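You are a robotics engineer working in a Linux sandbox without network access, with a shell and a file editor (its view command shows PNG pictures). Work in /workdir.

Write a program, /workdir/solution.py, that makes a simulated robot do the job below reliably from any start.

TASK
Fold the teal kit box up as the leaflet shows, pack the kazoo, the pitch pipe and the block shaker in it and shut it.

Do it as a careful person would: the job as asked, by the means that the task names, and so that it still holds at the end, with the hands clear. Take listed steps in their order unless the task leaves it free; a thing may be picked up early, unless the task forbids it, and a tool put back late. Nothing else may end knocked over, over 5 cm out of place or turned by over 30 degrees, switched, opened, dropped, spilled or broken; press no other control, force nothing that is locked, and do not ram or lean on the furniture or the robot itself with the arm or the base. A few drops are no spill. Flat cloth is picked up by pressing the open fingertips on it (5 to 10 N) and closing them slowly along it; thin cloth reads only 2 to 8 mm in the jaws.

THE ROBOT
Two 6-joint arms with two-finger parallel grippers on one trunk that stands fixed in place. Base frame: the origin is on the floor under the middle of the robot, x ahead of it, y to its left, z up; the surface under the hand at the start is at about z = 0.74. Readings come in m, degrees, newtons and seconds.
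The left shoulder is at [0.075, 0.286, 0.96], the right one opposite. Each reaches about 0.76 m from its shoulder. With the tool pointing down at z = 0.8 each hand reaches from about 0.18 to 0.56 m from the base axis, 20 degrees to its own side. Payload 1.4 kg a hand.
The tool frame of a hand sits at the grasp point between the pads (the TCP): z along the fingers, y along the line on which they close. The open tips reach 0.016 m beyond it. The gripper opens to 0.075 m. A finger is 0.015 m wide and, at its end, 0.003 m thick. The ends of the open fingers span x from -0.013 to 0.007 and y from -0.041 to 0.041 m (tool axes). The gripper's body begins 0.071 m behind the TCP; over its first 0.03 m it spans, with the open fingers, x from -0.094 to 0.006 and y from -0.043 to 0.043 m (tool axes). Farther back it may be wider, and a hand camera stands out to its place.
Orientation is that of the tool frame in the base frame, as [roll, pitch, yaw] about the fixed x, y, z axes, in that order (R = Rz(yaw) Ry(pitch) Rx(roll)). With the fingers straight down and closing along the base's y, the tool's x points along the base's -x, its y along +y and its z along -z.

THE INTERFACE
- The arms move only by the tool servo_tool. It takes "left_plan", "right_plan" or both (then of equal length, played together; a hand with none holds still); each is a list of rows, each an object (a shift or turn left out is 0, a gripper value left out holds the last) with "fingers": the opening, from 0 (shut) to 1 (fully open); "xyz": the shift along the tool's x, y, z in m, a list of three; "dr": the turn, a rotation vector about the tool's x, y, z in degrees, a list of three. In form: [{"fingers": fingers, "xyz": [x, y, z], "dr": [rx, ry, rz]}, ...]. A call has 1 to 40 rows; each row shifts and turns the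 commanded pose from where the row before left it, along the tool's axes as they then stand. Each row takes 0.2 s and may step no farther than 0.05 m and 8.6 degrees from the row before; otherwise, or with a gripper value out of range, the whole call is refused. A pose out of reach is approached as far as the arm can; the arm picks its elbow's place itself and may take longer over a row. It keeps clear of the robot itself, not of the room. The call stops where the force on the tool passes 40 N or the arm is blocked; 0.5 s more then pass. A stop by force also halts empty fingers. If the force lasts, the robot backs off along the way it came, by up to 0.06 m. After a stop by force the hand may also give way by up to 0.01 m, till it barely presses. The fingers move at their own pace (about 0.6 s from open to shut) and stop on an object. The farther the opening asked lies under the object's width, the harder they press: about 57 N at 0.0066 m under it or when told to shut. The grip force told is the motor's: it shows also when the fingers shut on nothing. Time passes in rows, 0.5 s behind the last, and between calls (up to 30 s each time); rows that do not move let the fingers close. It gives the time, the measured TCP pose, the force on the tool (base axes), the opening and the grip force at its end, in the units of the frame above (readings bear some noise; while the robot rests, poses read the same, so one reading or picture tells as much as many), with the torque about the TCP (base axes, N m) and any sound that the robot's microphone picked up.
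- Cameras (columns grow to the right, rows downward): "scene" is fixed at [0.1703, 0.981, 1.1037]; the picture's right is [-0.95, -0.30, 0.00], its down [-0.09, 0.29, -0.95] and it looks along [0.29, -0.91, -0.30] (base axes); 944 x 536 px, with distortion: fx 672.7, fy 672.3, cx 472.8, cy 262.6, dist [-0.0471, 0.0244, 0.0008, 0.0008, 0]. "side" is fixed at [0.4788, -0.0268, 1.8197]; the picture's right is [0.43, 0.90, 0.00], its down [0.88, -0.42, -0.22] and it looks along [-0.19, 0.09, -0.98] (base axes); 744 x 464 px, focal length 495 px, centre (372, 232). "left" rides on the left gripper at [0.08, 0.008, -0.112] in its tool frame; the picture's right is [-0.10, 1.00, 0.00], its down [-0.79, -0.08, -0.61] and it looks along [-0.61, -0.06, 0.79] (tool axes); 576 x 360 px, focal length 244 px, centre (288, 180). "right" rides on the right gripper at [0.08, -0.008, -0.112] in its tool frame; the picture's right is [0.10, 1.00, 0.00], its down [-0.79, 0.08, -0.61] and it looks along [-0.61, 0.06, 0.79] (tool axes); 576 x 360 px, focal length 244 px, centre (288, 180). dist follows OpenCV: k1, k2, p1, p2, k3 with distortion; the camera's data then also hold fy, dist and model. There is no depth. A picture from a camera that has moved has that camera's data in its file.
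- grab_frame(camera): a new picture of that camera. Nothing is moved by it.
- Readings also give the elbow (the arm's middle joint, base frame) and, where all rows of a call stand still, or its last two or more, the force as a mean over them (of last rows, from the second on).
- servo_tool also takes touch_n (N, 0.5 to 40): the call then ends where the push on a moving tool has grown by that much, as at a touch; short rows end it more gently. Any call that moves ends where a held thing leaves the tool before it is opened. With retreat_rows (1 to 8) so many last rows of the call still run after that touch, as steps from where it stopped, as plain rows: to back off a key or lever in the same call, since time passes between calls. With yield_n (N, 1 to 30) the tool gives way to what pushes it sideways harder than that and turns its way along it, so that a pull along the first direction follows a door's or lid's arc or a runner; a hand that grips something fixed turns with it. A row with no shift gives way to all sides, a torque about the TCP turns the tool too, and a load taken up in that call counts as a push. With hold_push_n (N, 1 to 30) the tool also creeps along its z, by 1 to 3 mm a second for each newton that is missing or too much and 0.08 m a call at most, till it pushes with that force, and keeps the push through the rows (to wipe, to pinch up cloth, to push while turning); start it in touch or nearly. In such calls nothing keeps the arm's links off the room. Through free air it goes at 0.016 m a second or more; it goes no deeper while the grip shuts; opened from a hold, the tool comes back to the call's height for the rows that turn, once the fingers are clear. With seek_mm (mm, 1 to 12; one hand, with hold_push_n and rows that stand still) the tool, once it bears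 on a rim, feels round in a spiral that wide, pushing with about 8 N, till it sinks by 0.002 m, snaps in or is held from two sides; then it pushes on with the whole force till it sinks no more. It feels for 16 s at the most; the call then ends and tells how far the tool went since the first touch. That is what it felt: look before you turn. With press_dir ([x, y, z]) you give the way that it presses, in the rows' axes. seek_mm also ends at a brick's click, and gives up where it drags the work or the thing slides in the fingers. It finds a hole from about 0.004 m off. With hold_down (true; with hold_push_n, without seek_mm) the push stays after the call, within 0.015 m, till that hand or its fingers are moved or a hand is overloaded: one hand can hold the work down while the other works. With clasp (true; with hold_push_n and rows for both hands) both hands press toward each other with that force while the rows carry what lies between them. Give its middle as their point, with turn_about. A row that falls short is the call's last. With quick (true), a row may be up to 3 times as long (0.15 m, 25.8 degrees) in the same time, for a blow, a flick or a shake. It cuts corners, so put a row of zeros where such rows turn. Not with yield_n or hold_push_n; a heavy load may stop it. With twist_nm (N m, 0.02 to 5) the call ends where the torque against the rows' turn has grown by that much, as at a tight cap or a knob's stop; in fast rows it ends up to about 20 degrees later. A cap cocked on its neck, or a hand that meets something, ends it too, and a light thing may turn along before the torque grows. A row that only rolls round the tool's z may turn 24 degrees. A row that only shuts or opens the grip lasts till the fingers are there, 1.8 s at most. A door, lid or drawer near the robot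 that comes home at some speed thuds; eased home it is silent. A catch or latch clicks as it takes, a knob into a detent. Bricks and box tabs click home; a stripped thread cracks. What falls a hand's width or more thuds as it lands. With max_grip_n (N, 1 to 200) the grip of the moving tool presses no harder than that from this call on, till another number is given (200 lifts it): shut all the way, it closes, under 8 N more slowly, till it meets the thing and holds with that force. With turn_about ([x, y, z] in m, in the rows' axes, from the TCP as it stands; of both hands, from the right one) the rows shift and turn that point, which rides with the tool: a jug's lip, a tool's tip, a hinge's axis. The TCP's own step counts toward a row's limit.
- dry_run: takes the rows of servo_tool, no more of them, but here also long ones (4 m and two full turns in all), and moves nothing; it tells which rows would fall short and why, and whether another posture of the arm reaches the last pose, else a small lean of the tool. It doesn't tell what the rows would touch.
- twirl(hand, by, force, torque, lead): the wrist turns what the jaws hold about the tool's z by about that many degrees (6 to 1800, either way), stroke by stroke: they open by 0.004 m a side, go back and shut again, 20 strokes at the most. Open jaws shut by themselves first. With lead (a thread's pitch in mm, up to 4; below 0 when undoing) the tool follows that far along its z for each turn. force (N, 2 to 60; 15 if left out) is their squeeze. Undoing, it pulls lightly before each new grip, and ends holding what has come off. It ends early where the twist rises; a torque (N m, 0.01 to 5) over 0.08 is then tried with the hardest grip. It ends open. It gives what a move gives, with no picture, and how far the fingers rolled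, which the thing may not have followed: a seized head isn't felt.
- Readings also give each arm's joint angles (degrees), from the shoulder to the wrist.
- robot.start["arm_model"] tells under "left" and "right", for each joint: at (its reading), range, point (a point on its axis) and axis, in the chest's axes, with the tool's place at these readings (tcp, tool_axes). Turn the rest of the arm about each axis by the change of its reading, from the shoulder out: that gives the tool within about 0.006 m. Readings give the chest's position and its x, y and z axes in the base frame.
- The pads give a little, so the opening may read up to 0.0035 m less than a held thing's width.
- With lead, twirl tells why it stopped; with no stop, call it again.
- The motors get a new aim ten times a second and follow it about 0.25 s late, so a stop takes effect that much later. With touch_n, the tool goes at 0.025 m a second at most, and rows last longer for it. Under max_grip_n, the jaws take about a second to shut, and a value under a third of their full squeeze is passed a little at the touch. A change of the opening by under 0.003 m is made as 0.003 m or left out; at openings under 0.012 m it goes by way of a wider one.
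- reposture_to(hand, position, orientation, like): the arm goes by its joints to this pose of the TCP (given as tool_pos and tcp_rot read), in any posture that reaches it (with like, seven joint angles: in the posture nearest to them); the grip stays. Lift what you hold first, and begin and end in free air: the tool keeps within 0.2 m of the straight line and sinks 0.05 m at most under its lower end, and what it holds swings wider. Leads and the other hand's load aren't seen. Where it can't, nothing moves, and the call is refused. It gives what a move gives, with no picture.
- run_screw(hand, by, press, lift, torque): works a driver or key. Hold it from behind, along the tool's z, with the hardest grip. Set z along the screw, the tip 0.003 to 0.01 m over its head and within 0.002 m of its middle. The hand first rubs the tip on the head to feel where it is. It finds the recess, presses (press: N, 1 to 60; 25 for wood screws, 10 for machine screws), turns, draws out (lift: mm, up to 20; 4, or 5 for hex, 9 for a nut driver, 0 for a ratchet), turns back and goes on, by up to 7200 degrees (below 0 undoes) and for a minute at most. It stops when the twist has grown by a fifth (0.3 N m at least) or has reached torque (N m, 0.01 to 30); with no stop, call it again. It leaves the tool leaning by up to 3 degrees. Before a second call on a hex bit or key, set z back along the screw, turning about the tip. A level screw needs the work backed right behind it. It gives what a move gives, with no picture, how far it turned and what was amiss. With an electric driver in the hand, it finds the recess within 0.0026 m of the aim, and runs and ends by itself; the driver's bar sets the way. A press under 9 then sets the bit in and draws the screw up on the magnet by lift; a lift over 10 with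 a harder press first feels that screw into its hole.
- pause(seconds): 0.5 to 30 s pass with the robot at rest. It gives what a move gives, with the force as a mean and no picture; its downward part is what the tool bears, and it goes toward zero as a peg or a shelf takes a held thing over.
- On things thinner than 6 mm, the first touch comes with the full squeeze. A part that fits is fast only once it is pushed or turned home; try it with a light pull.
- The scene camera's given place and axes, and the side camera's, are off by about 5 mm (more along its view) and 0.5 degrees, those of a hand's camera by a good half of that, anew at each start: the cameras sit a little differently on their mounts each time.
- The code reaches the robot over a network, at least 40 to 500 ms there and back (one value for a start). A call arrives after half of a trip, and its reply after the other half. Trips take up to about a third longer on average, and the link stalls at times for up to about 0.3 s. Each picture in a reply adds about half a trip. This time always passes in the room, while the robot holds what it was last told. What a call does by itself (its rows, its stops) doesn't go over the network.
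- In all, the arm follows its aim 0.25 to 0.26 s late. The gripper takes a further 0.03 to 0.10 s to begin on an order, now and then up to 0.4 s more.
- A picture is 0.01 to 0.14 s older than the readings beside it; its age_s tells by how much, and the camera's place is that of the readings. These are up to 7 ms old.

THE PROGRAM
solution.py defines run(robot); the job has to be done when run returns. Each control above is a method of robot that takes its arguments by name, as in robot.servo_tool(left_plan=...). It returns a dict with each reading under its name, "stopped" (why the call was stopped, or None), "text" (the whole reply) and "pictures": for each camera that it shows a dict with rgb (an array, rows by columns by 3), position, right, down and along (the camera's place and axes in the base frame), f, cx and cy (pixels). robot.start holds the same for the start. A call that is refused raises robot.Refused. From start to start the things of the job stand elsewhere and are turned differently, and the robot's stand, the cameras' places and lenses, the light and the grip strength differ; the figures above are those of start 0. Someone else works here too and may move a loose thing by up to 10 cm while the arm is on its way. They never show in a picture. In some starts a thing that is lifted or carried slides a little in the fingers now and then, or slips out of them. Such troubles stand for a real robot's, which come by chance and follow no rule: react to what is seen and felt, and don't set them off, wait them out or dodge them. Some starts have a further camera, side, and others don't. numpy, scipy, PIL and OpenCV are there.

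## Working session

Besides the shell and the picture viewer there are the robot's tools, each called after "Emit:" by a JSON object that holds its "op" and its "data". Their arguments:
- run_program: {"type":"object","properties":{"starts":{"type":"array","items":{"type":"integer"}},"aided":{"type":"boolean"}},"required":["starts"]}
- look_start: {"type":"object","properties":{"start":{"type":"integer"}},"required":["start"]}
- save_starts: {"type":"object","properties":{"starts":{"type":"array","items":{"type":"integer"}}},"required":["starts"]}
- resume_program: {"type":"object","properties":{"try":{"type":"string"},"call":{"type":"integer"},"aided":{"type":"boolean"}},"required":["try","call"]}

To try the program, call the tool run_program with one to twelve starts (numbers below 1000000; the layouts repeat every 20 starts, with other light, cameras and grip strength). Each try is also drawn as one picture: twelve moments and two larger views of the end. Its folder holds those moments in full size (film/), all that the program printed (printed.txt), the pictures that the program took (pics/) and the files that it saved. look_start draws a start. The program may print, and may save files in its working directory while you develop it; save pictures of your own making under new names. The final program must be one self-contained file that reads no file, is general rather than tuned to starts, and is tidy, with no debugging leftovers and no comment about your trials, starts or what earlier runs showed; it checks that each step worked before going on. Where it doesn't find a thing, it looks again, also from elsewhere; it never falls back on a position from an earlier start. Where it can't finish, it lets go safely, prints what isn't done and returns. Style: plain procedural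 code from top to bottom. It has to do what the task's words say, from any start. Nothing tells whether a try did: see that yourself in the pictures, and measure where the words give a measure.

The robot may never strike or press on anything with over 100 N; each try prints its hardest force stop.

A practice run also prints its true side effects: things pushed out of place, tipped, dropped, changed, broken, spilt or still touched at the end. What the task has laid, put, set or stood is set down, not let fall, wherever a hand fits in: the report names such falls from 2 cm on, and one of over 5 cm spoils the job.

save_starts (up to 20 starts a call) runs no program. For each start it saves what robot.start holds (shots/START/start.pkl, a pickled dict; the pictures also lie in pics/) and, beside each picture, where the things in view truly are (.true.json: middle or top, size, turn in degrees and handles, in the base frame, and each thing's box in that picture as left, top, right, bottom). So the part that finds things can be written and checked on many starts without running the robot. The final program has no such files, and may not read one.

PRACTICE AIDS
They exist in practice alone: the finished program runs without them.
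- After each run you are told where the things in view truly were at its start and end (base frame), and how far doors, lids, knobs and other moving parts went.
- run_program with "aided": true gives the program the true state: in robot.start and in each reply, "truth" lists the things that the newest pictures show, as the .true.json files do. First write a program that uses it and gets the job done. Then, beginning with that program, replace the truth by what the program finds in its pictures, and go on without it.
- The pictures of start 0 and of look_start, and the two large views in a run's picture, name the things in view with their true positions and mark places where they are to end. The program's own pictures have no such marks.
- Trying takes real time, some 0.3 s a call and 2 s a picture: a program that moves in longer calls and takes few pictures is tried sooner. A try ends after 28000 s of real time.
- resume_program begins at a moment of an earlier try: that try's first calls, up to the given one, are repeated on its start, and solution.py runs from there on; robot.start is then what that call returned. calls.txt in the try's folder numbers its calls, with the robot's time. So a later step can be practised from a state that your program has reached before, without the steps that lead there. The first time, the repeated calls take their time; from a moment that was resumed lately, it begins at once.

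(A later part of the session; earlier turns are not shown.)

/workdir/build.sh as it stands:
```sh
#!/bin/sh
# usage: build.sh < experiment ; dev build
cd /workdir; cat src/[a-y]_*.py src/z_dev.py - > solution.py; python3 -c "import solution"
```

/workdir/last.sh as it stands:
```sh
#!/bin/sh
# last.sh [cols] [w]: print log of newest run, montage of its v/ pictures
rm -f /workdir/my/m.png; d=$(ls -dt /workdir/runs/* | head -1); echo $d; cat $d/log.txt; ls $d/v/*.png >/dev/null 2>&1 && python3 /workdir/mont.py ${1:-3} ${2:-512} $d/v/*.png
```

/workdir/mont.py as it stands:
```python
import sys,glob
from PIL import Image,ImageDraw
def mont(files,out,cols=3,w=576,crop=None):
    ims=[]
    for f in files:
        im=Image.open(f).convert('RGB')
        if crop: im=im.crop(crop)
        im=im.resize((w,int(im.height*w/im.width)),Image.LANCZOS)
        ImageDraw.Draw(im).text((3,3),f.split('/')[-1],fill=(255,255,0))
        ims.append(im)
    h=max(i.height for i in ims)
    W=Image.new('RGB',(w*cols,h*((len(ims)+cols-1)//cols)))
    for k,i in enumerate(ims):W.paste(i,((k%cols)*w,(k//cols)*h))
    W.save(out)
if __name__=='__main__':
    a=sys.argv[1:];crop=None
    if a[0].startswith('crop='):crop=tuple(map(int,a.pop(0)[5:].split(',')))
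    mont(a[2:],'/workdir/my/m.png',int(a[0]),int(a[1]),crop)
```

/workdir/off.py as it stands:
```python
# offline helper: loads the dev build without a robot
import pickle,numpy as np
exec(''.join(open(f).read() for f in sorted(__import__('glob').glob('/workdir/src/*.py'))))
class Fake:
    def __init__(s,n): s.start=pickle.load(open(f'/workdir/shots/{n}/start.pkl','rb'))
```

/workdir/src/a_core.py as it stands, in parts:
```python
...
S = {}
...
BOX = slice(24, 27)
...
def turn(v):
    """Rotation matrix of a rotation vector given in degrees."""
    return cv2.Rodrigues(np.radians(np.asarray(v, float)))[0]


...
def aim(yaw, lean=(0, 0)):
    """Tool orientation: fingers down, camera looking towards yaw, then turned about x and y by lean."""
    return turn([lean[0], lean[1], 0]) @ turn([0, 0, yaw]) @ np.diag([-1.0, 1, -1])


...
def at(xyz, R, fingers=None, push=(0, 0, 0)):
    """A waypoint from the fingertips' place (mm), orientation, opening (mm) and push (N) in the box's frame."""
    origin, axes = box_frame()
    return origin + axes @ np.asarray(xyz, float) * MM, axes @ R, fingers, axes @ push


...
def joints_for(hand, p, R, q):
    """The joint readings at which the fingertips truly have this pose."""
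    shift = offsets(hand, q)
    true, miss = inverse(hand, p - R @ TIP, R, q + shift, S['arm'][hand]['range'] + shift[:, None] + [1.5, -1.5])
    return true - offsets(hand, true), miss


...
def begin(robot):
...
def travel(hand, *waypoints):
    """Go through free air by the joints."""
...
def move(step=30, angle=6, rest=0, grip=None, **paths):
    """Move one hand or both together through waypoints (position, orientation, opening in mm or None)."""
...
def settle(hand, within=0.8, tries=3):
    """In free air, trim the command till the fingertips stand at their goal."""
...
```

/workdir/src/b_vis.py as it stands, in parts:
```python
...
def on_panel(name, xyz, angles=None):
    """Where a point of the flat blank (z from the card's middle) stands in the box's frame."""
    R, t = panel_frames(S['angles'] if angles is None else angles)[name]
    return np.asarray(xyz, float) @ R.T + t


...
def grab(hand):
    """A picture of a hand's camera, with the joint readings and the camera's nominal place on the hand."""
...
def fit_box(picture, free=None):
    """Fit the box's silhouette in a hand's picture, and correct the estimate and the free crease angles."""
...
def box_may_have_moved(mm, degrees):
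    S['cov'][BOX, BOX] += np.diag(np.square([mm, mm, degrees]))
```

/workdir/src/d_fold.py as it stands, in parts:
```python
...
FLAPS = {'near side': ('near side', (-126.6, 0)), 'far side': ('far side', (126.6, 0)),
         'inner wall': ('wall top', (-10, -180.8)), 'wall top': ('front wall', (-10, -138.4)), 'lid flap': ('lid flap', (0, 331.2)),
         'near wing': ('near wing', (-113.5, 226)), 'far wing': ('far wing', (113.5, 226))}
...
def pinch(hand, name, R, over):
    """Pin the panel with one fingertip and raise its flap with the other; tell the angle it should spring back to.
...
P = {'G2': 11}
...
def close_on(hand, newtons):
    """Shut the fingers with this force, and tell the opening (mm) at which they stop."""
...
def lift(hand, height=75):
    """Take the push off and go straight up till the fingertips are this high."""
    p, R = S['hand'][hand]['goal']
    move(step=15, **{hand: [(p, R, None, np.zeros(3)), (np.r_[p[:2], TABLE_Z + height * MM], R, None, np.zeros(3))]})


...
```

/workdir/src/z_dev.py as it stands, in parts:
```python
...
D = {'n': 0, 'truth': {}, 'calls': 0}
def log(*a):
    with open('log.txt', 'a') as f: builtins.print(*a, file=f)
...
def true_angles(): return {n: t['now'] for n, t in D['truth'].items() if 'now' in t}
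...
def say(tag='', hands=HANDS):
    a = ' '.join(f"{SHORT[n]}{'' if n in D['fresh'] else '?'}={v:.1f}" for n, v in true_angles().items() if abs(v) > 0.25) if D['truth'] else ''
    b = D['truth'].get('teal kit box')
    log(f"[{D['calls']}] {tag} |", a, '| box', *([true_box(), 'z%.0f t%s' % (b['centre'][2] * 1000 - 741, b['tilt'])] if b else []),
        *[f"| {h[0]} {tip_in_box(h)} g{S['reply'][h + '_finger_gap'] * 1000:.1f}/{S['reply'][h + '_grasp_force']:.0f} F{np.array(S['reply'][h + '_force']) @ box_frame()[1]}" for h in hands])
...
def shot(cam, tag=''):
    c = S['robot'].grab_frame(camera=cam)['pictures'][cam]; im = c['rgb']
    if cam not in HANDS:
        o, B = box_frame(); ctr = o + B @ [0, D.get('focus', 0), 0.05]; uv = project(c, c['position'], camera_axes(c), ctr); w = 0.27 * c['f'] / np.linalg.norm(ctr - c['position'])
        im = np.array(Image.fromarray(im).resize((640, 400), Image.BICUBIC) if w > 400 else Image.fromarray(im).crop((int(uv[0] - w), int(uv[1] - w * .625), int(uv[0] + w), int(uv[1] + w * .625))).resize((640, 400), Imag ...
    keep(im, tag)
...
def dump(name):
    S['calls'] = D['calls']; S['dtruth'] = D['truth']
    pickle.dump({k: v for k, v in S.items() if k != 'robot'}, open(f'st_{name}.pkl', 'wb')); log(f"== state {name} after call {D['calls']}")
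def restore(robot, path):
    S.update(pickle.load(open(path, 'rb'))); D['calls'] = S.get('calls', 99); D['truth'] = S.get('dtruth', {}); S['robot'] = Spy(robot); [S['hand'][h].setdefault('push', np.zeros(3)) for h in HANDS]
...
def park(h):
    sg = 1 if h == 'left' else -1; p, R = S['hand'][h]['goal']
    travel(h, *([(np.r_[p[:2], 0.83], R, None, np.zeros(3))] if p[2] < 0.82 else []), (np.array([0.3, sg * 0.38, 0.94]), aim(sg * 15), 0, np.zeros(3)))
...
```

View /workdir/my/m.png

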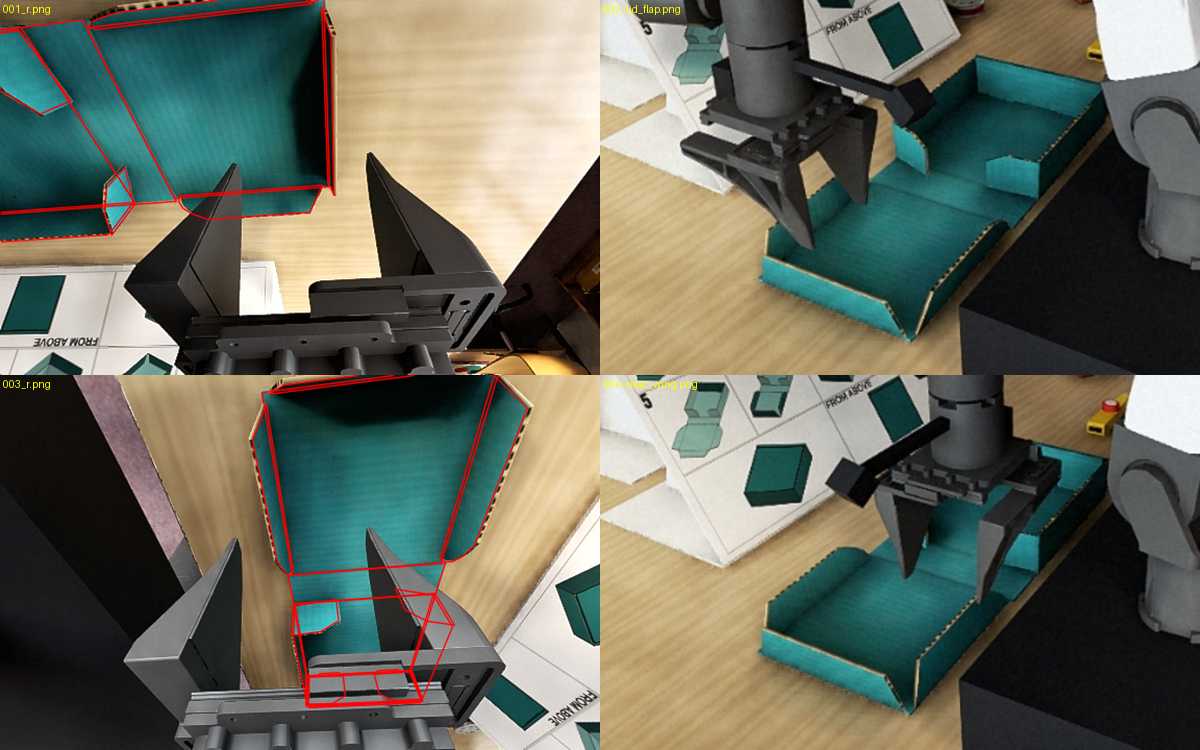

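```bash
cd /workdir
cat > exp.py <<'E'
def exp(robot):
    restore(robot, '/workdir/runs/039_start13/st_lidflap.pkl'); D['focus'] = 0.08; S['angles'].update(true_angles())
    P['G2'] = 14
    for name, yaw, a, over in (('lid flap', 0, 37, 22), ('near wing', -90, 44, 23)):
        x, y = FLAPS[name][1]; P['a'] = a
        travel('left', at((x * 0.5, y - (60 if not x else 0), 80), aim(yaw), 75))
        c = grab('left'); box_may_have_moved(3, 1); log(fit_box(c), S['fit'][2:], S['est'][BOX])
        pinch('left', name, aim(yaw), over); say(name); S['angles'].update(true_angles())
    R = aim(0, (-35, 0))
    travel('left', at((0, 250, 110), aim(0), 0), at((0, 325, 70), R, 0))
    Q = aim(0, (40, 0))
    travel('right', at((0, -85, 90), Q, 0)); move(step=8, right=[at((0, -81, 54), Q, 0)]); settle('right')
    move(step=3, right=[at((0, -81, 47), Q, 0), at((0, -81, 47), Q, 0, (0, 0, -12))]); say('hold')
    move(step=12, left=[at((0, 318, 8), R, 0)]); settle('left')
    move(step=4, left=[at((0, 312, 1), R, 0), at((0, 297, 1), R, 0, (0, -3, 0))], rest=2); say('touch', ['left']); shot('scene', 'touch'); dump('touch')
    def end(t, m, f): return at(on_panel('lid', (0, 295.2, -3), {'back wall': .55 * t, 'lid': .45 * t}) + m * np.array([0, -.26, -.97]), R, 0, (0, -f, 0))
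    for ps in ([(3, 3, 3), (6, 6, 3), (10, 10, 2)], [(18, 16, 1), (30, 22, 0)], [(45, 25, 0), (60, 25, 0), (75, 25, 0)]):
        move(step=6, left=[end(*p) for p in ps]); say(str(ps[-1]), ['left'])
    shot('scene', 'up')
    def on(b, l, d, lean=-35, f=(0, 0)): return at(on_panel('lid', (0, 131.6 + d, -3.5), {'back wall': b, 'lid': l}), aim(0, (lean, 0)), 0, (0, *f))
    for ps in ([(52, 38, 135), (62, 43, 120)], [(75, 42, 85), (90, 35, 50)], [(92, 48, 50, -30)], [(92, 58, 50, -25)], [(92, 66, 50, -20)]):
        move(step=6, left=[on(*p) for p in ps]); say(str(ps[-1]), ['left'])
    shot('scene', 'half')
    move(step=6, right=[at((0, -81, 48), Q, 0), at((0, -95, 58), Q, 0), at((0, -140, 90), Q, 0)])
    for ps in ([(92, 74, 50, -15)], [(92, 80, 50, -10)], [(92, 86, 50, -10)], [(92, 90, 50, -10, (0, -5))]):
        move(step=4, left=[on(*p) for p in ps]); say(str(ps[-1]), ['left'])
    shot('scene', 'down'); lift('left', 90); say('released'); park('right'); dump('down')
    R = aim(0)
    travel('left', at((0, -60, 100), R, 0)); move(step=5, left=[at((0, -60, 48), R, 0), at((0, -60, 48), R, 0, (0, 0, -12))], rest=3); say('pressed'); lift('left', 120)
    S['reply'] = S['robot'].pause(seconds=10); say('end'); shot('scene', 'end'); shot('left', 'end')
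E
./build.sh < exp.py
```

```text
(no output)
```

Emit:
{"op": "resume_program", "data": {"try": "039_start13", "call": 447, "aided": true}}

```text
start 13: the program ran to its end; ended at 1286 s after 62 calls; force stops 0; side effects: none; picture: runs/041_start13/film.png
truly, at the start (base frame, m): teal kit box middle [0.365, 0.103, 0.741], turned -3.0 degrees; kazoo middle [0.323, -0.196, 0.753], turned 91.0 degrees; teal kit box inside top [0.365, 0.104, 0.743], turned -3.0 degrees; pitch pipe middle [0.555, -0.205, 0.749], turned 166.0 degrees; block shaker middle [0.412, -0.341, 0.755], turned -123.0 degrees; teal kit box left side middle [0.261, 0.108, 0.741], turned to 0.0 degrees (shut 90.0, open 0.0); teal kit box front wall middle [0.359, -0.007, 0.741], turned to -0.0 degrees (shut 90.0, open 0.0); teal kit box left front ear middle [0.255, -0.003, 0.741], turned to -0.0 degrees (shut 90.0, open 0.0); teal kit box wall top middle [0.357, -0.032, 0.741], turned to -0.0 degrees (shut 90.0, open 0.0); teal kit box inner wall middle [0.356, -0.058, 0.741], turned to 0.0 degrees (shut 90.0, open 0.0); teal kit box back wall middle [0.371, 0.212, 0.741], turned to -0.0 degrees (shut 90.0, open 0.0); teal kit box right side middle [0.469, 0.097, 0.741], turned to 0.0 degrees (shut 90.0, open 0.0); teal kit box left back ear middle [0.267, 0.217, 0.741], turned to 0.0 degrees (shut 90.0, open 0.0); teal kit box right front ear middle [0.462, -0.015, 0.741], turned to -0.0 degrees (shut 90.0, open 0.0); teal kit box right back ear middle [0.475, 0.205, 0.741], turned to 0.0 degrees (shut 90.0, open 0.0); leaflet middle [0.61, 0.089, 0.873], turned -91.0 degrees
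truly, at the end (base frame, m): teal kit box middle [0.329, 0.081, 0.742], turned 1.0 degrees; kazoo middle [0.323, -0.196, 0.753], turned 91.0 degrees; teal kit box inside top [0.329, 0.083, 0.743], turned 1.0 degrees; pitch pipe middle [0.555, -0.205, 0.749], turned 166.0 degrees; block shaker middle [0.412, -0.341, 0.755], turned -123.0 degrees; teal kit box wall top middle [0.331, -0.002, 0.787], turned to 81.4 degrees (shut 90.0, open 0.0); teal kit box inner wall middle [0.331, 0.001, 0.765], turned to 97.6 degrees (shut 90.0, open 0.0); teal kit box front wall middle [0.331, -0.006, 0.764], turned to 89.4 degrees (shut 90.0, open 0.0); teal kit box right side middle [0.411, 0.082, 0.764], turned to 88.7 degrees (shut 90.0, open 0.0); teal kit box left side middle [0.247, 0.08, 0.764], turned to 88.7 degrees (shut 90.0, open 0.0); teal kit box left back ear middle [0.271, 0.167, 0.764], turned to 82.5 degrees (shut 90.0, open 0.0); teal kit box right back ear middle [0.386, 0.174, 0.764], turned to 70.8 degrees (shut 90.0, open 0.0); teal kit box back wall middle [0.328, 0.19, 0.742], turned to -0.0 degrees (shut 90.0, open 0.0); leaflet middle [0.61, 0.089, 0.873], turned -91.0 degrees; yellow patch lead middle [0.345, -0.557, 0.743]; blue patch lead middle [0.265, -0.557, 0.743]
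truly, parts that move: teal kit box left side turns from 90 (shut) to 0 (open) degrees: 0 at the start, 0 to 88.7 on the way, 88.7 at the end; teal kit box front wall turns from 90 (shut) to 0 (open) degrees: -0 at the start, -0 to 89.5 on the way, 89.4 at the end; teal kit box left front ear turns from 90 (shut) to 0 (open) degrees: -0 at the start, -0 to -0 on the way, -0 at the end; teal kit box wall top turns from 90 (shut) to 0 (open) degrees: -0 at the start, -0 to 81.4 on the way, 81.4 at the end; teal kit box inner wall turns from 90 (shut) to 0 (open) degrees: 0 at the start, 0 to 97.6 on the way, 97.6 at the end; teal kit box back wall turns from 90 (shut) to 0 (open) degrees: -0 at the start, -0 to 1.1 on the way, -0 at the end; teal kit box right side turns from 90 (shut) to 0 (open) degrees: 0 at the start, 0 to 88.7 on the way, 88.7 at the end; teal kit box left back ear turns from 90 (shut) to 0 (open) degrees: 0 at the start, 0 to 82.5 on the way, 82.5 at the end
```

```bash
cd /workdir; ./last.sh 3 560 | sed 's/nS[?]*=[0-9.]* //;s/FW[?]*=[0-9.]* //;s/.FE[?]*=[0-9.]* //g;s/WT[?]*=[0-9.]* IW[?]*=[0-9.]* //' 
```

```text
/workdir/runs/041_start13
130 (130, 147, array([-0.2,  2.8,  0.4, -0.2, -0.1,  0.2])) [331.4  73.7   0.1]
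     closed r-3 i38/37 g40.3/13 F17 A89 | rolled r30 i40/37 g26.9/0 F18 A138 | c r30 i40/37 g13.8/0 F24 A163 | c r32 i40/37 g10.2/0 F23 A167 | held r31 i39/37 g8.0/0 F21 A170
[461] lid flap | fS=88.7 nBE=82.5 fBE=70.8 nW=77.9 LF=102.3 fW=86.4 | box [330.  81.   1.] z0 t0 | l [ -0.6 285.9  71.5] g54.4/0 F[ 0.5 -0.  -1.6] | r [ -35.7 -455.2  199.7] g0.0/36 F[ 2.4 -0.   0.6]
144 (144, 164, array([-0.5,  0.1, -0.7, -0. ,  0. ,  0. ])) [331.5  73.6   0.1]
     closed r-1 i35/44 g41.6/0 F20 A78 | rolled r33 i35/44 g29.4/0 F14 A122 | c r35 i30/44 g15.7/0 F17 A148 | held r35 i30/44 g15.7/0 F16 A148
[474] near wing | fS=88.7 nBE=82.5 fBE=70.8 nW=88.5 LF=102.3 fW=86.4 | box [329.  81.   1.] z1 t0 | l [-67.7 227.6  72.3] g66.2/0 F[ 2.7 -0.8  0. ] | r [ -35.7 -455.1  199.6] g0.0/36 F[ 3.  -0.4  0.9]
[481] hold | fS=88.7 nBE=82.5 fBE=70.8 nW=88.5 LF=102.3 fW=86.4 | box [329.  81.   1.] z1 t0 | l [  0.2 327.3  70.6] g0.0/40 F[-2.  -2.   0.1] | r [  1.9 -83.4  44.4] g0.0/36 F[-0.9  0.3 15.1]
[484] touch | fS=88.7 nBE=82.5 fBE=70.8 nW=88.4 LF=102.4 fW=86.4 | box [329.  81.   1.] z0 t0 | l [ -2.9 297.5   1.2] g0.0/41 F[1.6 6.3 0.6]
== state touch after call 485
[486] (10, 10, 2) | BW=1.1 fS=88.7 nBE=82.5 fBE?=70.8 nW=88.4 LF=119.0 L=2.2 fW=86.4 | box [329.  81.   1.] z0 t0 | l [ -0.3 292.5  18.5] g0.0/41 F[ 0.7  3.7 -0.9]
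[487] (30, 22, 0) | fS=88.7 nBE=82.5 fBE?=70.8 nW=88.4 LF=102.3 fW=86.4 | box [329.  81.   1.] z1 t0 | l [ -2.1 267.8  70.9] g0.0/41 F[ 2.3  1.6 -0.9]
[488] (75, 25, 0) | fS=88.7 nBE=82.5 fBE=70.8 nW=88.4 LF?=102.3 fW=86.4 | box [329.  81.   1.] z1 t0 | l [ -3.2 161.3 163.5] g0.0/40 F[ 3.1  1.2 -0.1]
[490] (62, 43, 120) | fS=88.7 nBE=82.5 fBE=70.8 nW=88.4 LF?=102.3 fW=86.4 | box [329.  81.   1.] z1 t0 | l [ -4.   80.5 157.4] g0.0/41 F[-2.4  1.   0. ]
[491] (90, 35, 50) | fS=88.7 nBE=82.5 fBE=70.8 nW=88.4 LF?=102.3 fW=86.4 | box [329.  81.   1.] z1 t0 | l [-4.3 61.9 88.4] g0.0/41 F[ 0.9 -0.3  1.4]
[492] (92, 48, 50, -30) | fS=88.7 nBE=82.5 fBE=70.8 nW=88.4 LF?=102.3 fW=86.4 | box [329.  81.   1.] z1 t0 | l [-3.1 50.8 80.6] g0.0/41 F[-4.5  0.8  0.6]
[493] (92, 58, 50, -25) | fS=88.7 nBE=82.5 fBE=70.8 nW=88.4 LF?=102.3 fW=86.4 | box [329.  81.   1.] z1 t0 | l [-3.3 44.8 74. ] g0.0/41 F[-5.1  1.6 -0.3]
[494] (92, 66, 50, -20) | fS=88.7 nBE=82.5 fBE=70.8 nW=88.4 LF?=102.3 fW=86.4 | box [329.  81.   1.] z1 t0 | l [-2.8 41.2 68.1] g0.0/41 F[-2.6  1.4  0.7]
[497] (92, 74, 50, -15) | fS=88.7 nBE=82.5 fBE=70.8 nW=88.4 LF?=102.3 fW=86.4 | box [329.  81.   1.] z1 t0 | l [-3.3 38.9 61.5] g0.0/41 F[-2.1  1.8  0.7]
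[498] (92, 80, 50, -10) | fS=88.7 nBE=82.5 fBE=70.8 nW=88.4 LF?=102.3 fW=86.4 | box [329.  81.   1.] z1 t0 | l [-2.7 37.7 56.4] g0.0/41 F[-3.2  2.   0.7]
[499] (92, 86, 50, -10) | fS=88.7 nBE=82.5 fBE=70.8 nW=88.4 LF?=102.3 fW=86.4 | box [329.  81.   1.] z1 t0 | l [-2.2 35.6 51.6] g0.0/41 F[1.4 0.2 1.3]
[500] (92, 90, 50, -10, (0, -5)) | fS=88.7 nBE=82.5 fBE=70.8 nW=88.4 LF?=102.3 fW=86.4 | box [329.  81.   1.] z1 t0 | l [-8.7 42.4 36.4] g0.0/41 F[2.1 0.3 0.2]
[502] released | fS=88.7 nBE=82.5 fBE=70.8 nW=88.4 LF?=102.3 fW=86.4 | box [329.  81.   1.] z1 t0 | l [-1.2 36.6 88.7] g0.0/40 F[ 0.2  0.6 -3. ] | r [  -1.2 -142.    87. ] g0.0/36 F[ 1.3  0.6 -1.3]
== state down after call 503
[505] pressed | fS=88.7 nBE=82.5 fBE=70.8 nW=88.4 LF?=102.3 fW=86.4 | box [329.  81.   1.] z1 t0 | l [-14.7 -40.6  15.9] g0.0/41 F[-0.3 -0.4  1.3] | r [ -32.5 -454.1  199.8] g0.0/36 F[ 0.6  0.1 -1. ]
[507] end | fS=88.7 nBE=82.5 fBE=70.8 nW?=88.4 LF?=102.3 fW?=86.4 | box [329.  81.   1.] z1 t0 | l [ -1.7 -56.9 117.8] g0.0/41 F[-0.2  0.1 -1.6] | r [ -32.5 -454.1  199.8] g0.0/36 F[-0.2  0.4 -2.6]
```

View /workdir/my/m.png

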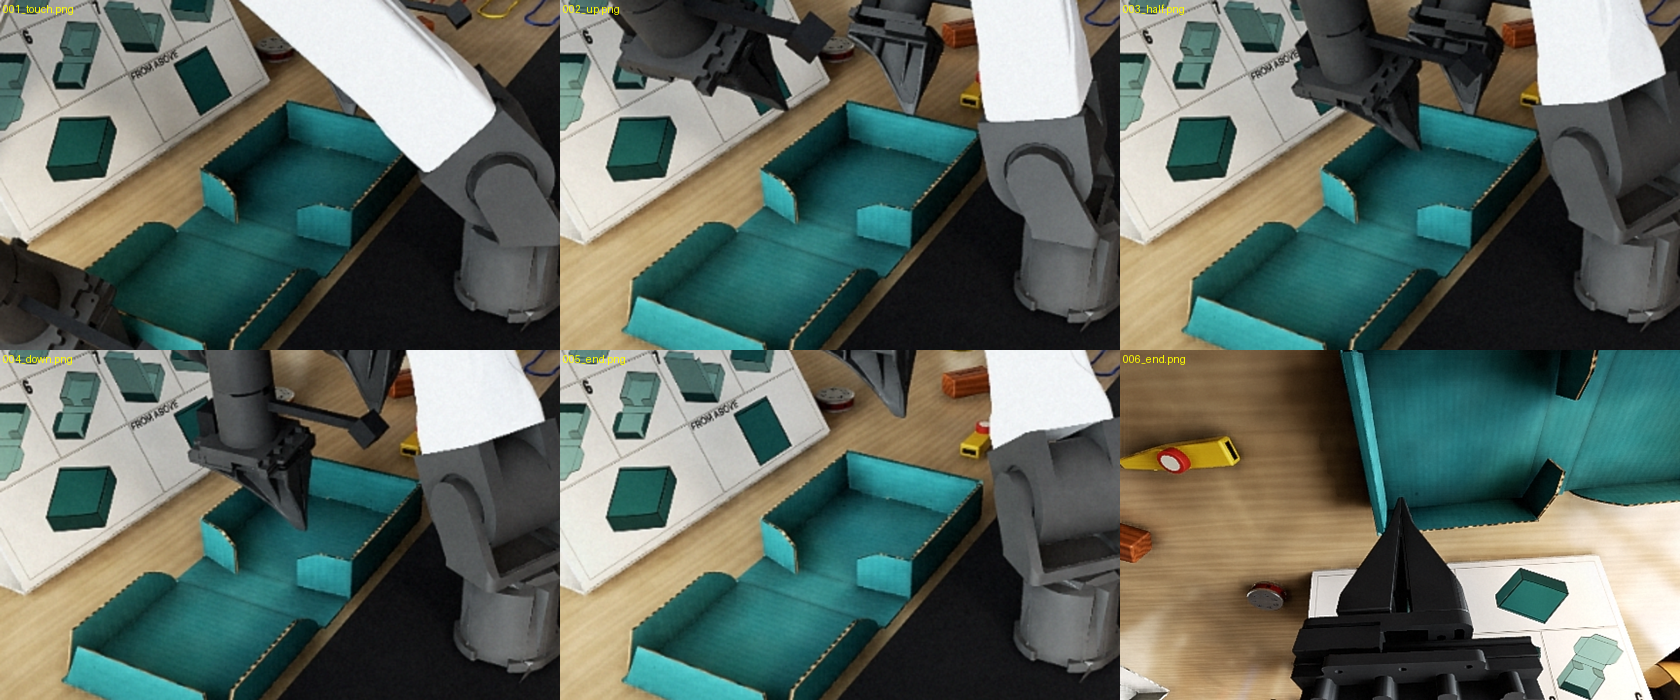

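```bash
cd /workdir && cat > /tmp/t.py <<'E'
exec(open('/workdir/off.py').read())
begin(Fake(13))
print(S['arm']['left']['range'])
for bx,by in ((320,60),(320,120),(380,60),(380,120),(400,200)):
  S['est'][BOX]=(bx,by,0)
  for psi in (0,15,30):
    q=S['hand']['left']['q']; out=[]
    for t in range(0,111,10):
        roll=t-min(12,t/3)
        p,R,_,_=at(on_panel('lid flap',(0,305,0),{'back wall':.65*t,'lid':.35*t,'lid flap':85}),turn([roll,0,0])@turn([0,-psi,0])@aim(0))
        q,m=joints_for('left',p,R,q)
        if m>0.001: break
        out=(t,q.round())
    print(bx,by,psi,out)
E
python3 /tmp/t.py
```

```text
[[-148.  173.]
 [ -88.  118.]
 [   2.  175.]
 [ -88.   88.]
 [   2.  178.]
 [-118.  118.]]
320 60 0 (60, array([ 31.,  30.,  93.,  87., 130.,  42.]))
320 60 15 (60, array([ 36.,  18., 107.,  72., 137.,  37.]))
320 60 30 (70, array([ 48.,  20., 109.,  75., 150.,  45.]))
320 120 0 (60, array([ 22.,  22., 103.,  77., 134.,  31.]))
320 120 15 (70, array([ 35.,  21., 108.,  77., 145.,  40.]))
320 120 30 (80, array([ 46.,  23., 111.,  80., 156.,  50.]))
380 60 0 (50, array([ 20.,  32.,  86.,  76., 125.,  24.]))
380 60 15 (60, array([ 31.,  27.,  94.,  70., 139.,  29.]))
380 60 30 (70, array([ 41.,  25., 101.,  66., 152.,  31.]))
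380 120 0 (60, array([ 18.,  33.,  86.,  80., 135.,  27.]))
380 120 15 (70, array([ 29.,  29.,  95.,  74., 147.,  31.]))
380 120 30 (80, array([ 39.,  27., 103.,  69., 160.,  32.]))
400 200 0 (70, array([ 13.,  36.,  83.,  80., 146.,  24.]))
400 200 15 (80, array([ 23.,  31.,  97.,  69., 158.,  25.]))
400 200 30 (90, array([ 32.,  26., 111.,  49., 170.,  13.]))
```

```bash
cd /workdir && cat > exp.py <<'E'
def exp(robot):
    restore(robot, '/workdir/runs/039_start13/st_lidflap.pkl'); D['focus'] = 0.08; S['angles'].update(true_angles())
    P['G2'] = 14
    for name, yaw, a, over in (('lid flap', 0, 37, 22), ('near wing', -90, 44, 23)):
        x, y = FLAPS[name][1]; P['a'] = a
        travel('left', at((x * 0.5, y - (60 if not x else 0), 80), aim(yaw), 75))
        c = grab('left'); box_may_have_moved(3, 1); log(fit_box(c), S['fit'][2:], S['est'][BOX])
        pinch('left', name, aim(yaw), over); say(name); S['angles'].update(true_angles())
    def flap(t, gap=0, depth=9, pull=0):
        a = {'back wall': .7 * t, 'lid': .3 * t, 'lid flap': 95 - min(17, t / 3)}
        return at(on_panel('lid flap', (0, 295.2 + depth, 0), a), turn([t + a['lid flap'] - 90, 0, 0]) @ aim(0, (0, -20)), gap, turn([t, 0, 0]) @ [0, pull, 0])
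    travel('left', at((0, 250, 110), aim(0), 45), flap(0, 45, 70))
    Q = aim(0, (25, 0))
    travel('right', at((0, -20, 90), Q, 0)); move(step=12, right=[at((0, -10, 10), Q, 0)])
    move(step=3, right=[at((0, -10, 3), Q, 0), at((0, -10, 3), Q, 0, (0, 0, -14))]); say('hold'); dump('hold')
    move(step=10, left=[flap(0, 45)]); settle('left'); close_on('left', 25); say('gripped', ['left'])
    for ts in ((5, 10, 20, 30), (40, 50), (58, 66)):
        move(step=6, angle=3, left=[flap(t, pull=min(2, t / 10)) for t in ts]); say(f'{ts[-1]}', ['left'])
    S['reply'] = S['robot'].pause(seconds=8); shot('scene', 'lifted')
    move(step=8, left=[flap(t) for t in (55, 45, 35, 25)] + [flap(25, 45)] * 3 + [flap(25, 45, 60)]); say('released', ['left']); shot('scene', 'released'); dump('released')
    R = aim(0, (-35, 0))
    travel('left', at((0, 310, 130), aim(0, (-15, 0)), 0), at((0, 335, 80), R, 0))
    move(step=12, left=[at((0, 325, 8), R, 0), at((0, 290, 7), R, 0)])
    def end(t, m, f): return at(on_panel('lid', (0, 295.2, -3), {'back wall': .55 * t, 'lid': .45 * t}) + m * np.array([0, -.26, -.97]), R, 0, (0, -f, 0))
    for ps in ([(12, 30, 0), (18, 30, 0), (30, 30, 0)], [(45, 28, 0), (60, 28, 0), (75, 28, 0)]):
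        move(step=6, left=[end(*p) for p in ps]); say(str(ps[-1]), ['left'])
    shot('scene', 'up')
    def on(b, l, d, lean=-35, f=(0, 0)): return at(on_panel('lid', (0, 131.6 + d, -3.5), {'back wall': b, 'lid': l}), aim(0, (lean, 0)), 0, (0, *f))
    for ps in ([(52, 38, 135), (62, 43, 120)],):
        move(step=6, left=[on(*p) for p in ps]); say(str(ps[-1]), ['left'])
    Q2 = aim(0, (40, 0)); lift('right', 70); move(step=10, right=[at((0, -85, 70), Q2, 0)]); move(step=8, right=[at((0, -81, 54), Q2, 0)]); settle('right')
    move(step=3, right=[at((0, -81, 47), Q2, 0), at((0, -81, 47), Q2, 0, (0, 0, -12))]); say('hold'); Q = Q2
    for ps in ([(75, 42, 85), (90, 35, 50)], [(92, 48, 50, -30)], [(92, 58, 50, -25)], [(92, 66, 50, -20)]):
        move(step=6, left=[on(*p) for p in ps]); say(str(ps[-1]), ['left'])
    shot('scene', 'half')
    move(step=6, right=[at((0, -81, 48), Q, 0), at((0, -95, 58), Q, 0), at((0, -140, 90), Q, 0)])
    for ps in ([(92, 74, 50, -15)], [(92, 80, 50, -10)], [(92, 86, 50, -10)], [(92, 90, 50, -10, (0, -5))]):
        move(step=4, left=[on(*p) for p in ps]); say(str(ps[-1]), ['left'])
    shot('scene', 'down'); lift('left', 90); say('released'); park('right'); dump('down')
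    R = aim(0)
    travel('left', at((0, -60, 100), R, 0)); move(step=5, left=[at((0, -60, 48), R, 0), at((0, -60, 48), R, 0, (0, 0, -12))], rest=3); say('pressed'); lift('left', 120)
    S['reply'] = S['robot'].pause(seconds=10); say('end'); shot('scene', 'end')
E
cat > ll.sh <<'E'
#!/bin/sh
./last.sh $1 $2 | sed 's/[nf]S[?]*=[0-9.]* //g;s/FW[?]*=[0-9.]* //;s/.FE[?]*=[0-9.]* //g;s/WT[?]*=[0-9.]* IW[?]*=[0-9.]* //'
E
chmod +x ll.sh; ./build.sh < exp.py
```

```text
(no output)
```

Emit:
{"op": "resume_program", "data": {"try": "039_start13", "call": 447, "aided": true}}

```text
start 13: the program ran to its end; ended at 1333 s after 74 calls; force stops 0; side effects: none; picture: runs/042_start13/film.png
truly, at the start (base frame, m): teal kit box middle [0.365, 0.103, 0.741], turned -3.0 degrees; kazoo middle [0.323, -0.196, 0.753], turned 91.0 degrees; teal kit box inside top [0.365, 0.104, 0.743], turned -3.0 degrees; pitch pipe middle [0.555, -0.205, 0.749], turned 166.0 degrees; block shaker middle [0.412, -0.341, 0.755], turned -123.0 degrees; teal kit box left side middle [0.261, 0.108, 0.741], turned to 0.0 degrees (shut 90.0, open 0.0); teal kit box front wall middle [0.359, -0.007, 0.741], turned to -0.0 degrees (shut 90.0, open 0.0); teal kit box left front ear middle [0.255, -0.003, 0.741], turned to -0.0 degrees (shut 90.0, open 0.0); teal kit box wall top middle [0.357, -0.032, 0.741], turned to -0.0 degrees (shut 90.0, open 0.0); teal kit box inner wall middle [0.356, -0.058, 0.741], turned to 0.0 degrees (shut 90.0, open 0.0); teal kit box back wall middle [0.371, 0.212, 0.741], turned to -0.0 degrees (shut 90.0, open 0.0); teal kit box right side middle [0.469, 0.097, 0.741], turned to 0.0 degrees (shut 90.0, open 0.0); teal kit box left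 back ear middle [0.267, 0.217, 0.741], turned to 0.0 degrees (shut 90.0, open 0.0); teal kit box right front ear middle [0.462, -0.015, 0.741], turned to -0.0 degrees (shut 90.0, open 0.0); teal kit box right back ear middle [0.475, 0.205, 0.741], turned to 0.0 degrees (shut 90.0, open 0.0); leaflet middle [0.61, 0.089, 0.873], turned -91.0 degrees
truly, at the end (base frame, m): teal kit box middle [0.331, -0.077, 0.741], turned 2.0 degrees; kazoo middle [0.321, -0.259, 0.753], turned 90.0 degrees; teal kit box inside top [0.331, -0.075, 0.743], turned 2.0 degrees; pitch pipe middle [0.555, -0.205, 0.749], turned 166.0 degrees; block shaker middle [0.412, -0.341, 0.755], turned -123.0 degrees; teal kit box right back ear middle [0.386, 0.012, 0.765], turned to 79.8 degrees (shut 90.0, open 0.0); teal kit box left back ear middle [0.272, 0.008, 0.764], turned to 83.2 degrees (shut 90.0, open 0.0); teal kit box back wall middle [0.328, 0.032, 0.742], turned to 2.2 degrees (shut 90.0, open 0.0); teal kit box lid middle [0.326, 0.125, 0.784], turned to 27.9 degrees (shut 90.0, open 0.0); teal kit box left lid wing middle [0.25, 0.117, 0.801], turned to 93.0 degrees (shut 90.0, open 0.0); teal kit box right lid wing middle [0.404, 0.121, 0.801], turned to 86.3 degrees (shut 90.0, open 0.0); teal kit box lid flap middle [0.324, 0.183, 0.839], turned to 102.2 degrees (shut 90.0, open 0.0); teal kit box right side middle [0.413, -0.075, 0.764], turned to 88.6 degrees (shut 90.0, open 0.0); teal kit box left side middle [0.249, -0.079, 0.764], turned to 88.7 degrees (shut 90.0, open 0.0); teal kit box wall top middle [0.334, -0.16, 0.787], turned to 81.4 degrees (shut 90.0, open 0.0); teal kit box inner wall middle [0.333, -0.157, 0.765], turned to 97.6 degrees (shut 90.0, open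 0.0)
truly, parts that move: teal kit box left side turns from 90 (shut) to 0 (open) degrees: 0 at the start, 0 to 88.7 on the way, 88.7 at the end; teal kit box front wall turns from 90 (shut) to 0 (open) degrees: -0 at the start, -0 to 89.4 on the way, 89.4 at the end; teal kit box left front ear turns from 90 (shut) to 0 (open) degrees: -0 at the start, -0 to -0 on the way, -0 at the end; teal kit box wall top turns from 90 (shut) to 0 (open) degrees: -0 at the start, -0 to 81.4 on the way, 81.4 at the end; teal kit box inner wall turns from 90 (shut) to 0 (open) degrees: 0 at the start, 0 to 97.6 on the way, 97.6 at the end; teal kit box back wall turns from 90 (shut) to 0 (open) degrees: -0 at the start, -0 to 5.4 on the way, 2.2 at the end; teal kit box right side turns from 90 (shut) to 0 (open) degrees: 0 at the start, 0 to 88.7 on the way, 88.6 at the end; teal kit box left back ear turns from 90 (shut) to 0 (open) degrees: 0 at the start, 0 to 89.6 on the way, 83.2 at the end
```

```bash
cd /workdir; ./ll.sh 3 500
```

```text
/workdir/runs/042_start13
130 (130, 147, array([-0.2,  2.8,  0.4, -0.2, -0.1,  0.2])) [331.4  73.7   0.1]
     closed r-3 i38/37 g39.7/13 F17 A91 | rolled r29 i41/37 g25.6/0 F19 A141 | c r30 i40/37 g12.8/0 F24 A164 | c r31 i40/37 g8.6/0 F22 A170 | held r31 i40/37 g8.6/0 F23 A170
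[459] lid flap | nBE=82.5 fBE=70.8 nW=77.9 LF=102.0 fW=86.4 | box [330.  81.   1.] z1 t0 | l [ -0.5 285.5  71.8] g54.7/0 F[-0.7 -0.8 -1.1] | r [ -35.7 -455.2  199.7] g0.0/36 F[ 2.6 -0.7  1.5]
141 (141, 162, array([-0.6,  0.6, -0.8, -0. ,  0. , -0. ])) [331.7  73.2   0.2]
     closed r-2 i39/44 g44.5/0 F18 A78 | rolled r33 i37/44 g33.0/0 F14 A119 | c r35 i34/44 g19.5/1 F17 A143 | c r35 i32/44 g13.4/1 F17 A155 | held r35 i32/44 g13.4/0 F16 A155
[473] near wing | nBE=82.5 fBE=70.8 nW=93.0 LF=102.0 fW=86.4 | box [329.  81.   1.] z1 t0 | l [-66.4 227.   72.8] g66.6/0 F[ 3.3  0.3 -0.4] | r [ -36.2 -454.7  199.6] g0.0/36 F[ 3.1 -0.9  1.3]
[477] hold | nBE=82.5 fBE=70.8 nW=93.0 LF=102.0 fW=86.4 | box [329.  81.   1.] z0 t0 | l [ -1.3 289.4  73. ] g44.5/0 F[ 2.5 -0.6 -1.1] | r [ -1.6 -14.7  -1.1] g0.0/36 F[ 0.7 -1.5 18.5]
== state hold after call 477
[483] gripped | nBE=82.5 fBE=70.8 nW=93.0 LF=95.6 fW=86.4 | box [329.  81.   1.] z0 t0 | l [  1.  296.5  11.1] g2.6/27 F[ 3.   1.1 -0.3]
[484] 30 | nBE=82.5 fBE=71.1 nW=93.0 LF=82.8 L=18.9 fW=86.4 | box [329.  81.   1.] z0 t0 | l [ -0.7 267.  107.1] g2.6/27 F[-0.  -0.9 -3.9]
[485] 50 | nBE=82.5 fBE=72.1 nW=93.0 LF=72.1 L=40.6 fW=86.4 | box [329.  81.   1.] z0 t0 | l [ -1.2 220.2 154.9] g2.6/28 F[-2.7  1.1 -4.4]
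[486] 66 | nBE=82.5 fBE=73.3 nW=93.0 LF=67.7 L=58.1 fW=86.4 | box [329.  81.   1.] z0 t0 | l [ -0.1 169.8 178.3] g2.6/27 F[-1.8  3.5 -3.6]
[489] released | BW=4.6 nBE=82.5 fBE=76.7 nW=93.0 LF=82.7 L=24.9 fW?=86.4 | box [329.  81.   1.] z0 t0 | l [ -1.2 254.7 140.4] g44.8/0 F[-0.3  0.4 -1.6]
== state released after call 490
[493] (30, 30, 0) | BW?=4.6 nBE=82.4 fBE=76.7 nW=93.0 LF=82.7 L=26.4 fW=86.4 | box [329.  81.   1.] z0 t0 | l [ -2.1 265.1  64. ] g0.6/0 F[ 0.9  3.2 -1.1]
[494] (75, 28, 0) | BW?=4.6 nBE=82.4 fBE=76.8 nW=93.0 LF=83.0 L=60.9 fW=86.4 | box [329.  81.   1.] z0 t0 | l [ -2.  162.1 158.5] g0.3/0 F[2.8 2.5 0.4]
[496] (62, 43, 120) | BW?=4.6 nBE=89.6 fBE=88.7 nW=93.0 LF=83.1 L=89.2 fW=86.3 | box [329.  81.   1.] z0 t0 | l [ -3.4  84.8 157.8] g0.3/0 F[0.6 2.4 2.1]
[503] hold | BW=5.4 nBE=83.3 fBE=79.9 nW=93.0 LF=83.1 L=40.0 fW?=86.3 | box [331. -78.   1.] z0 t0 | l [ -3.2  82.6 157.7] g0.6/0 F[-1.4  1.1  0.6] | r [ -17.  -110.1    2.1] g0.0/35 F[-0.4 -0.3  2.9]
[504] (90, 35, 50) | BW=0.4 nBE=83.3 fBE=79.9 nW=93.0 LF=106.8 L=29.4 fW=86.3 | box [331. -78.   1.] z0 t0 | l [-5.  61.5 89. ] g0.6/0 F[0.5 1.5 2.1]
[505] (92, 48, 50, -30) | BW=1.8 nBE=83.3 fBE=79.9 nW=93.0 LF=103.1 L=29.1 fW=86.3 | box [331. -78.   1.] z0 t0 | l [-4.  48.6 80.9] g0.6/0 F[-3.3  0.5  1.3]
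[506] (92, 58, 50, -25) | BW=2.1 nBE=83.3 fBE=79.9 nW=93.0 LF=102.3 L=29.1 fW=86.3 | box [331. -78.   1.] z0 t0 | l [-3.  42.8 75.9] g0.6/0 F[-3.2  0.2  0.5]
[507] (92, 66, 50, -20) | BW=2.1 nBE=83.3 fBE=79.9 nW=93.0 LF=102.3 L=29.1 fW=86.3 | box [331. -78.   1.] z0 t0 | l [-3.7 39.6 68.3] g0.6/0 F[-4.1  2.   0.8]
[510] (92, 74, 50, -15) | BW=2.1 nBE?=83.3 fBE=79.9 nW=93.0 LF=102.3 L=29.1 fW=86.3 | box [330. -78.   1.] z0 t0 | l [-2.6 37.2 62.2] g0.6/0 F[-2.7  2.  -0.1]
[511] (92, 80, 50, -10) | BW=2.1 nBE?=83.3 fBE=79.9 nW=93.0 LF=102.3 L=29.1 fW=86.3 | box [330. -78.   1.] z0 t0 | l [-3.6 35.3 57.1] g0.6/0 F[-3.1  1.7  1.5]
[512] (92, 86, 50, -10) | BW=2.1 nBE?=83.3 fBE=79.9 nW=93.0 LF=102.3 L=29.1 fW=86.3 | box [330. -78.   1.] z0 t0 | l [-3.  33.5 52.2] g0.6/0 F[1.4 0.7 0.3]
[513] (92, 90, 50, -10, (0, -5)) | BW=2.1 nBE?=83.3 fBE=79.8 nW=93.0 LF=102.2 L=26.0 fW=86.3 | box [331. -77.   2.] z4 t2 | l [-9.1 41.8 38.4] g0.6/0 F[0.2 0.6 1.1]
[515] released | BW?=2.1 nBE=83.2 fBE=79.8 nW=93.0 LF=102.2 L=27.9 fW=86.3 | box [331. -77.   2.] z0 t0 | l [-2.6 36.2 88.3] g0.6/0 F[ 0.2  0.5 -2.7] | r [  -0.2 -143.7   87. ] g0.0/36 F[ 2.   2.2 -0.2]
== state down after call 516
[518] pressed | BW=2.2 nBE=83.2 fBE=79.8 nW=93.0 LF=102.2 L=27.9 fW=86.3 | box [331. -77.   2.] z0 t0 | l [-16.7 -41.7  16.7] g0.6/0 F[-0.4  0.8  1.9] | r [ -33.3 -455.2  199. ] g0.0/36 F[ 0.8  1.2 -1.9]
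[520] end | BW=2.2 nBE=83.2 fBE=79.8 nW=93.0 LF=102.2 L=27.9 fW=86.3 | box [331. -77.   2.] z0 t0 | l [ -3.7 -59.3 118.2] g0.6/0 F[-0.7  0.8 -1.6] | r [ -33.3 -455.2  199. ] g0.0/36 F[ 0.1  0.6 -1.2]
```

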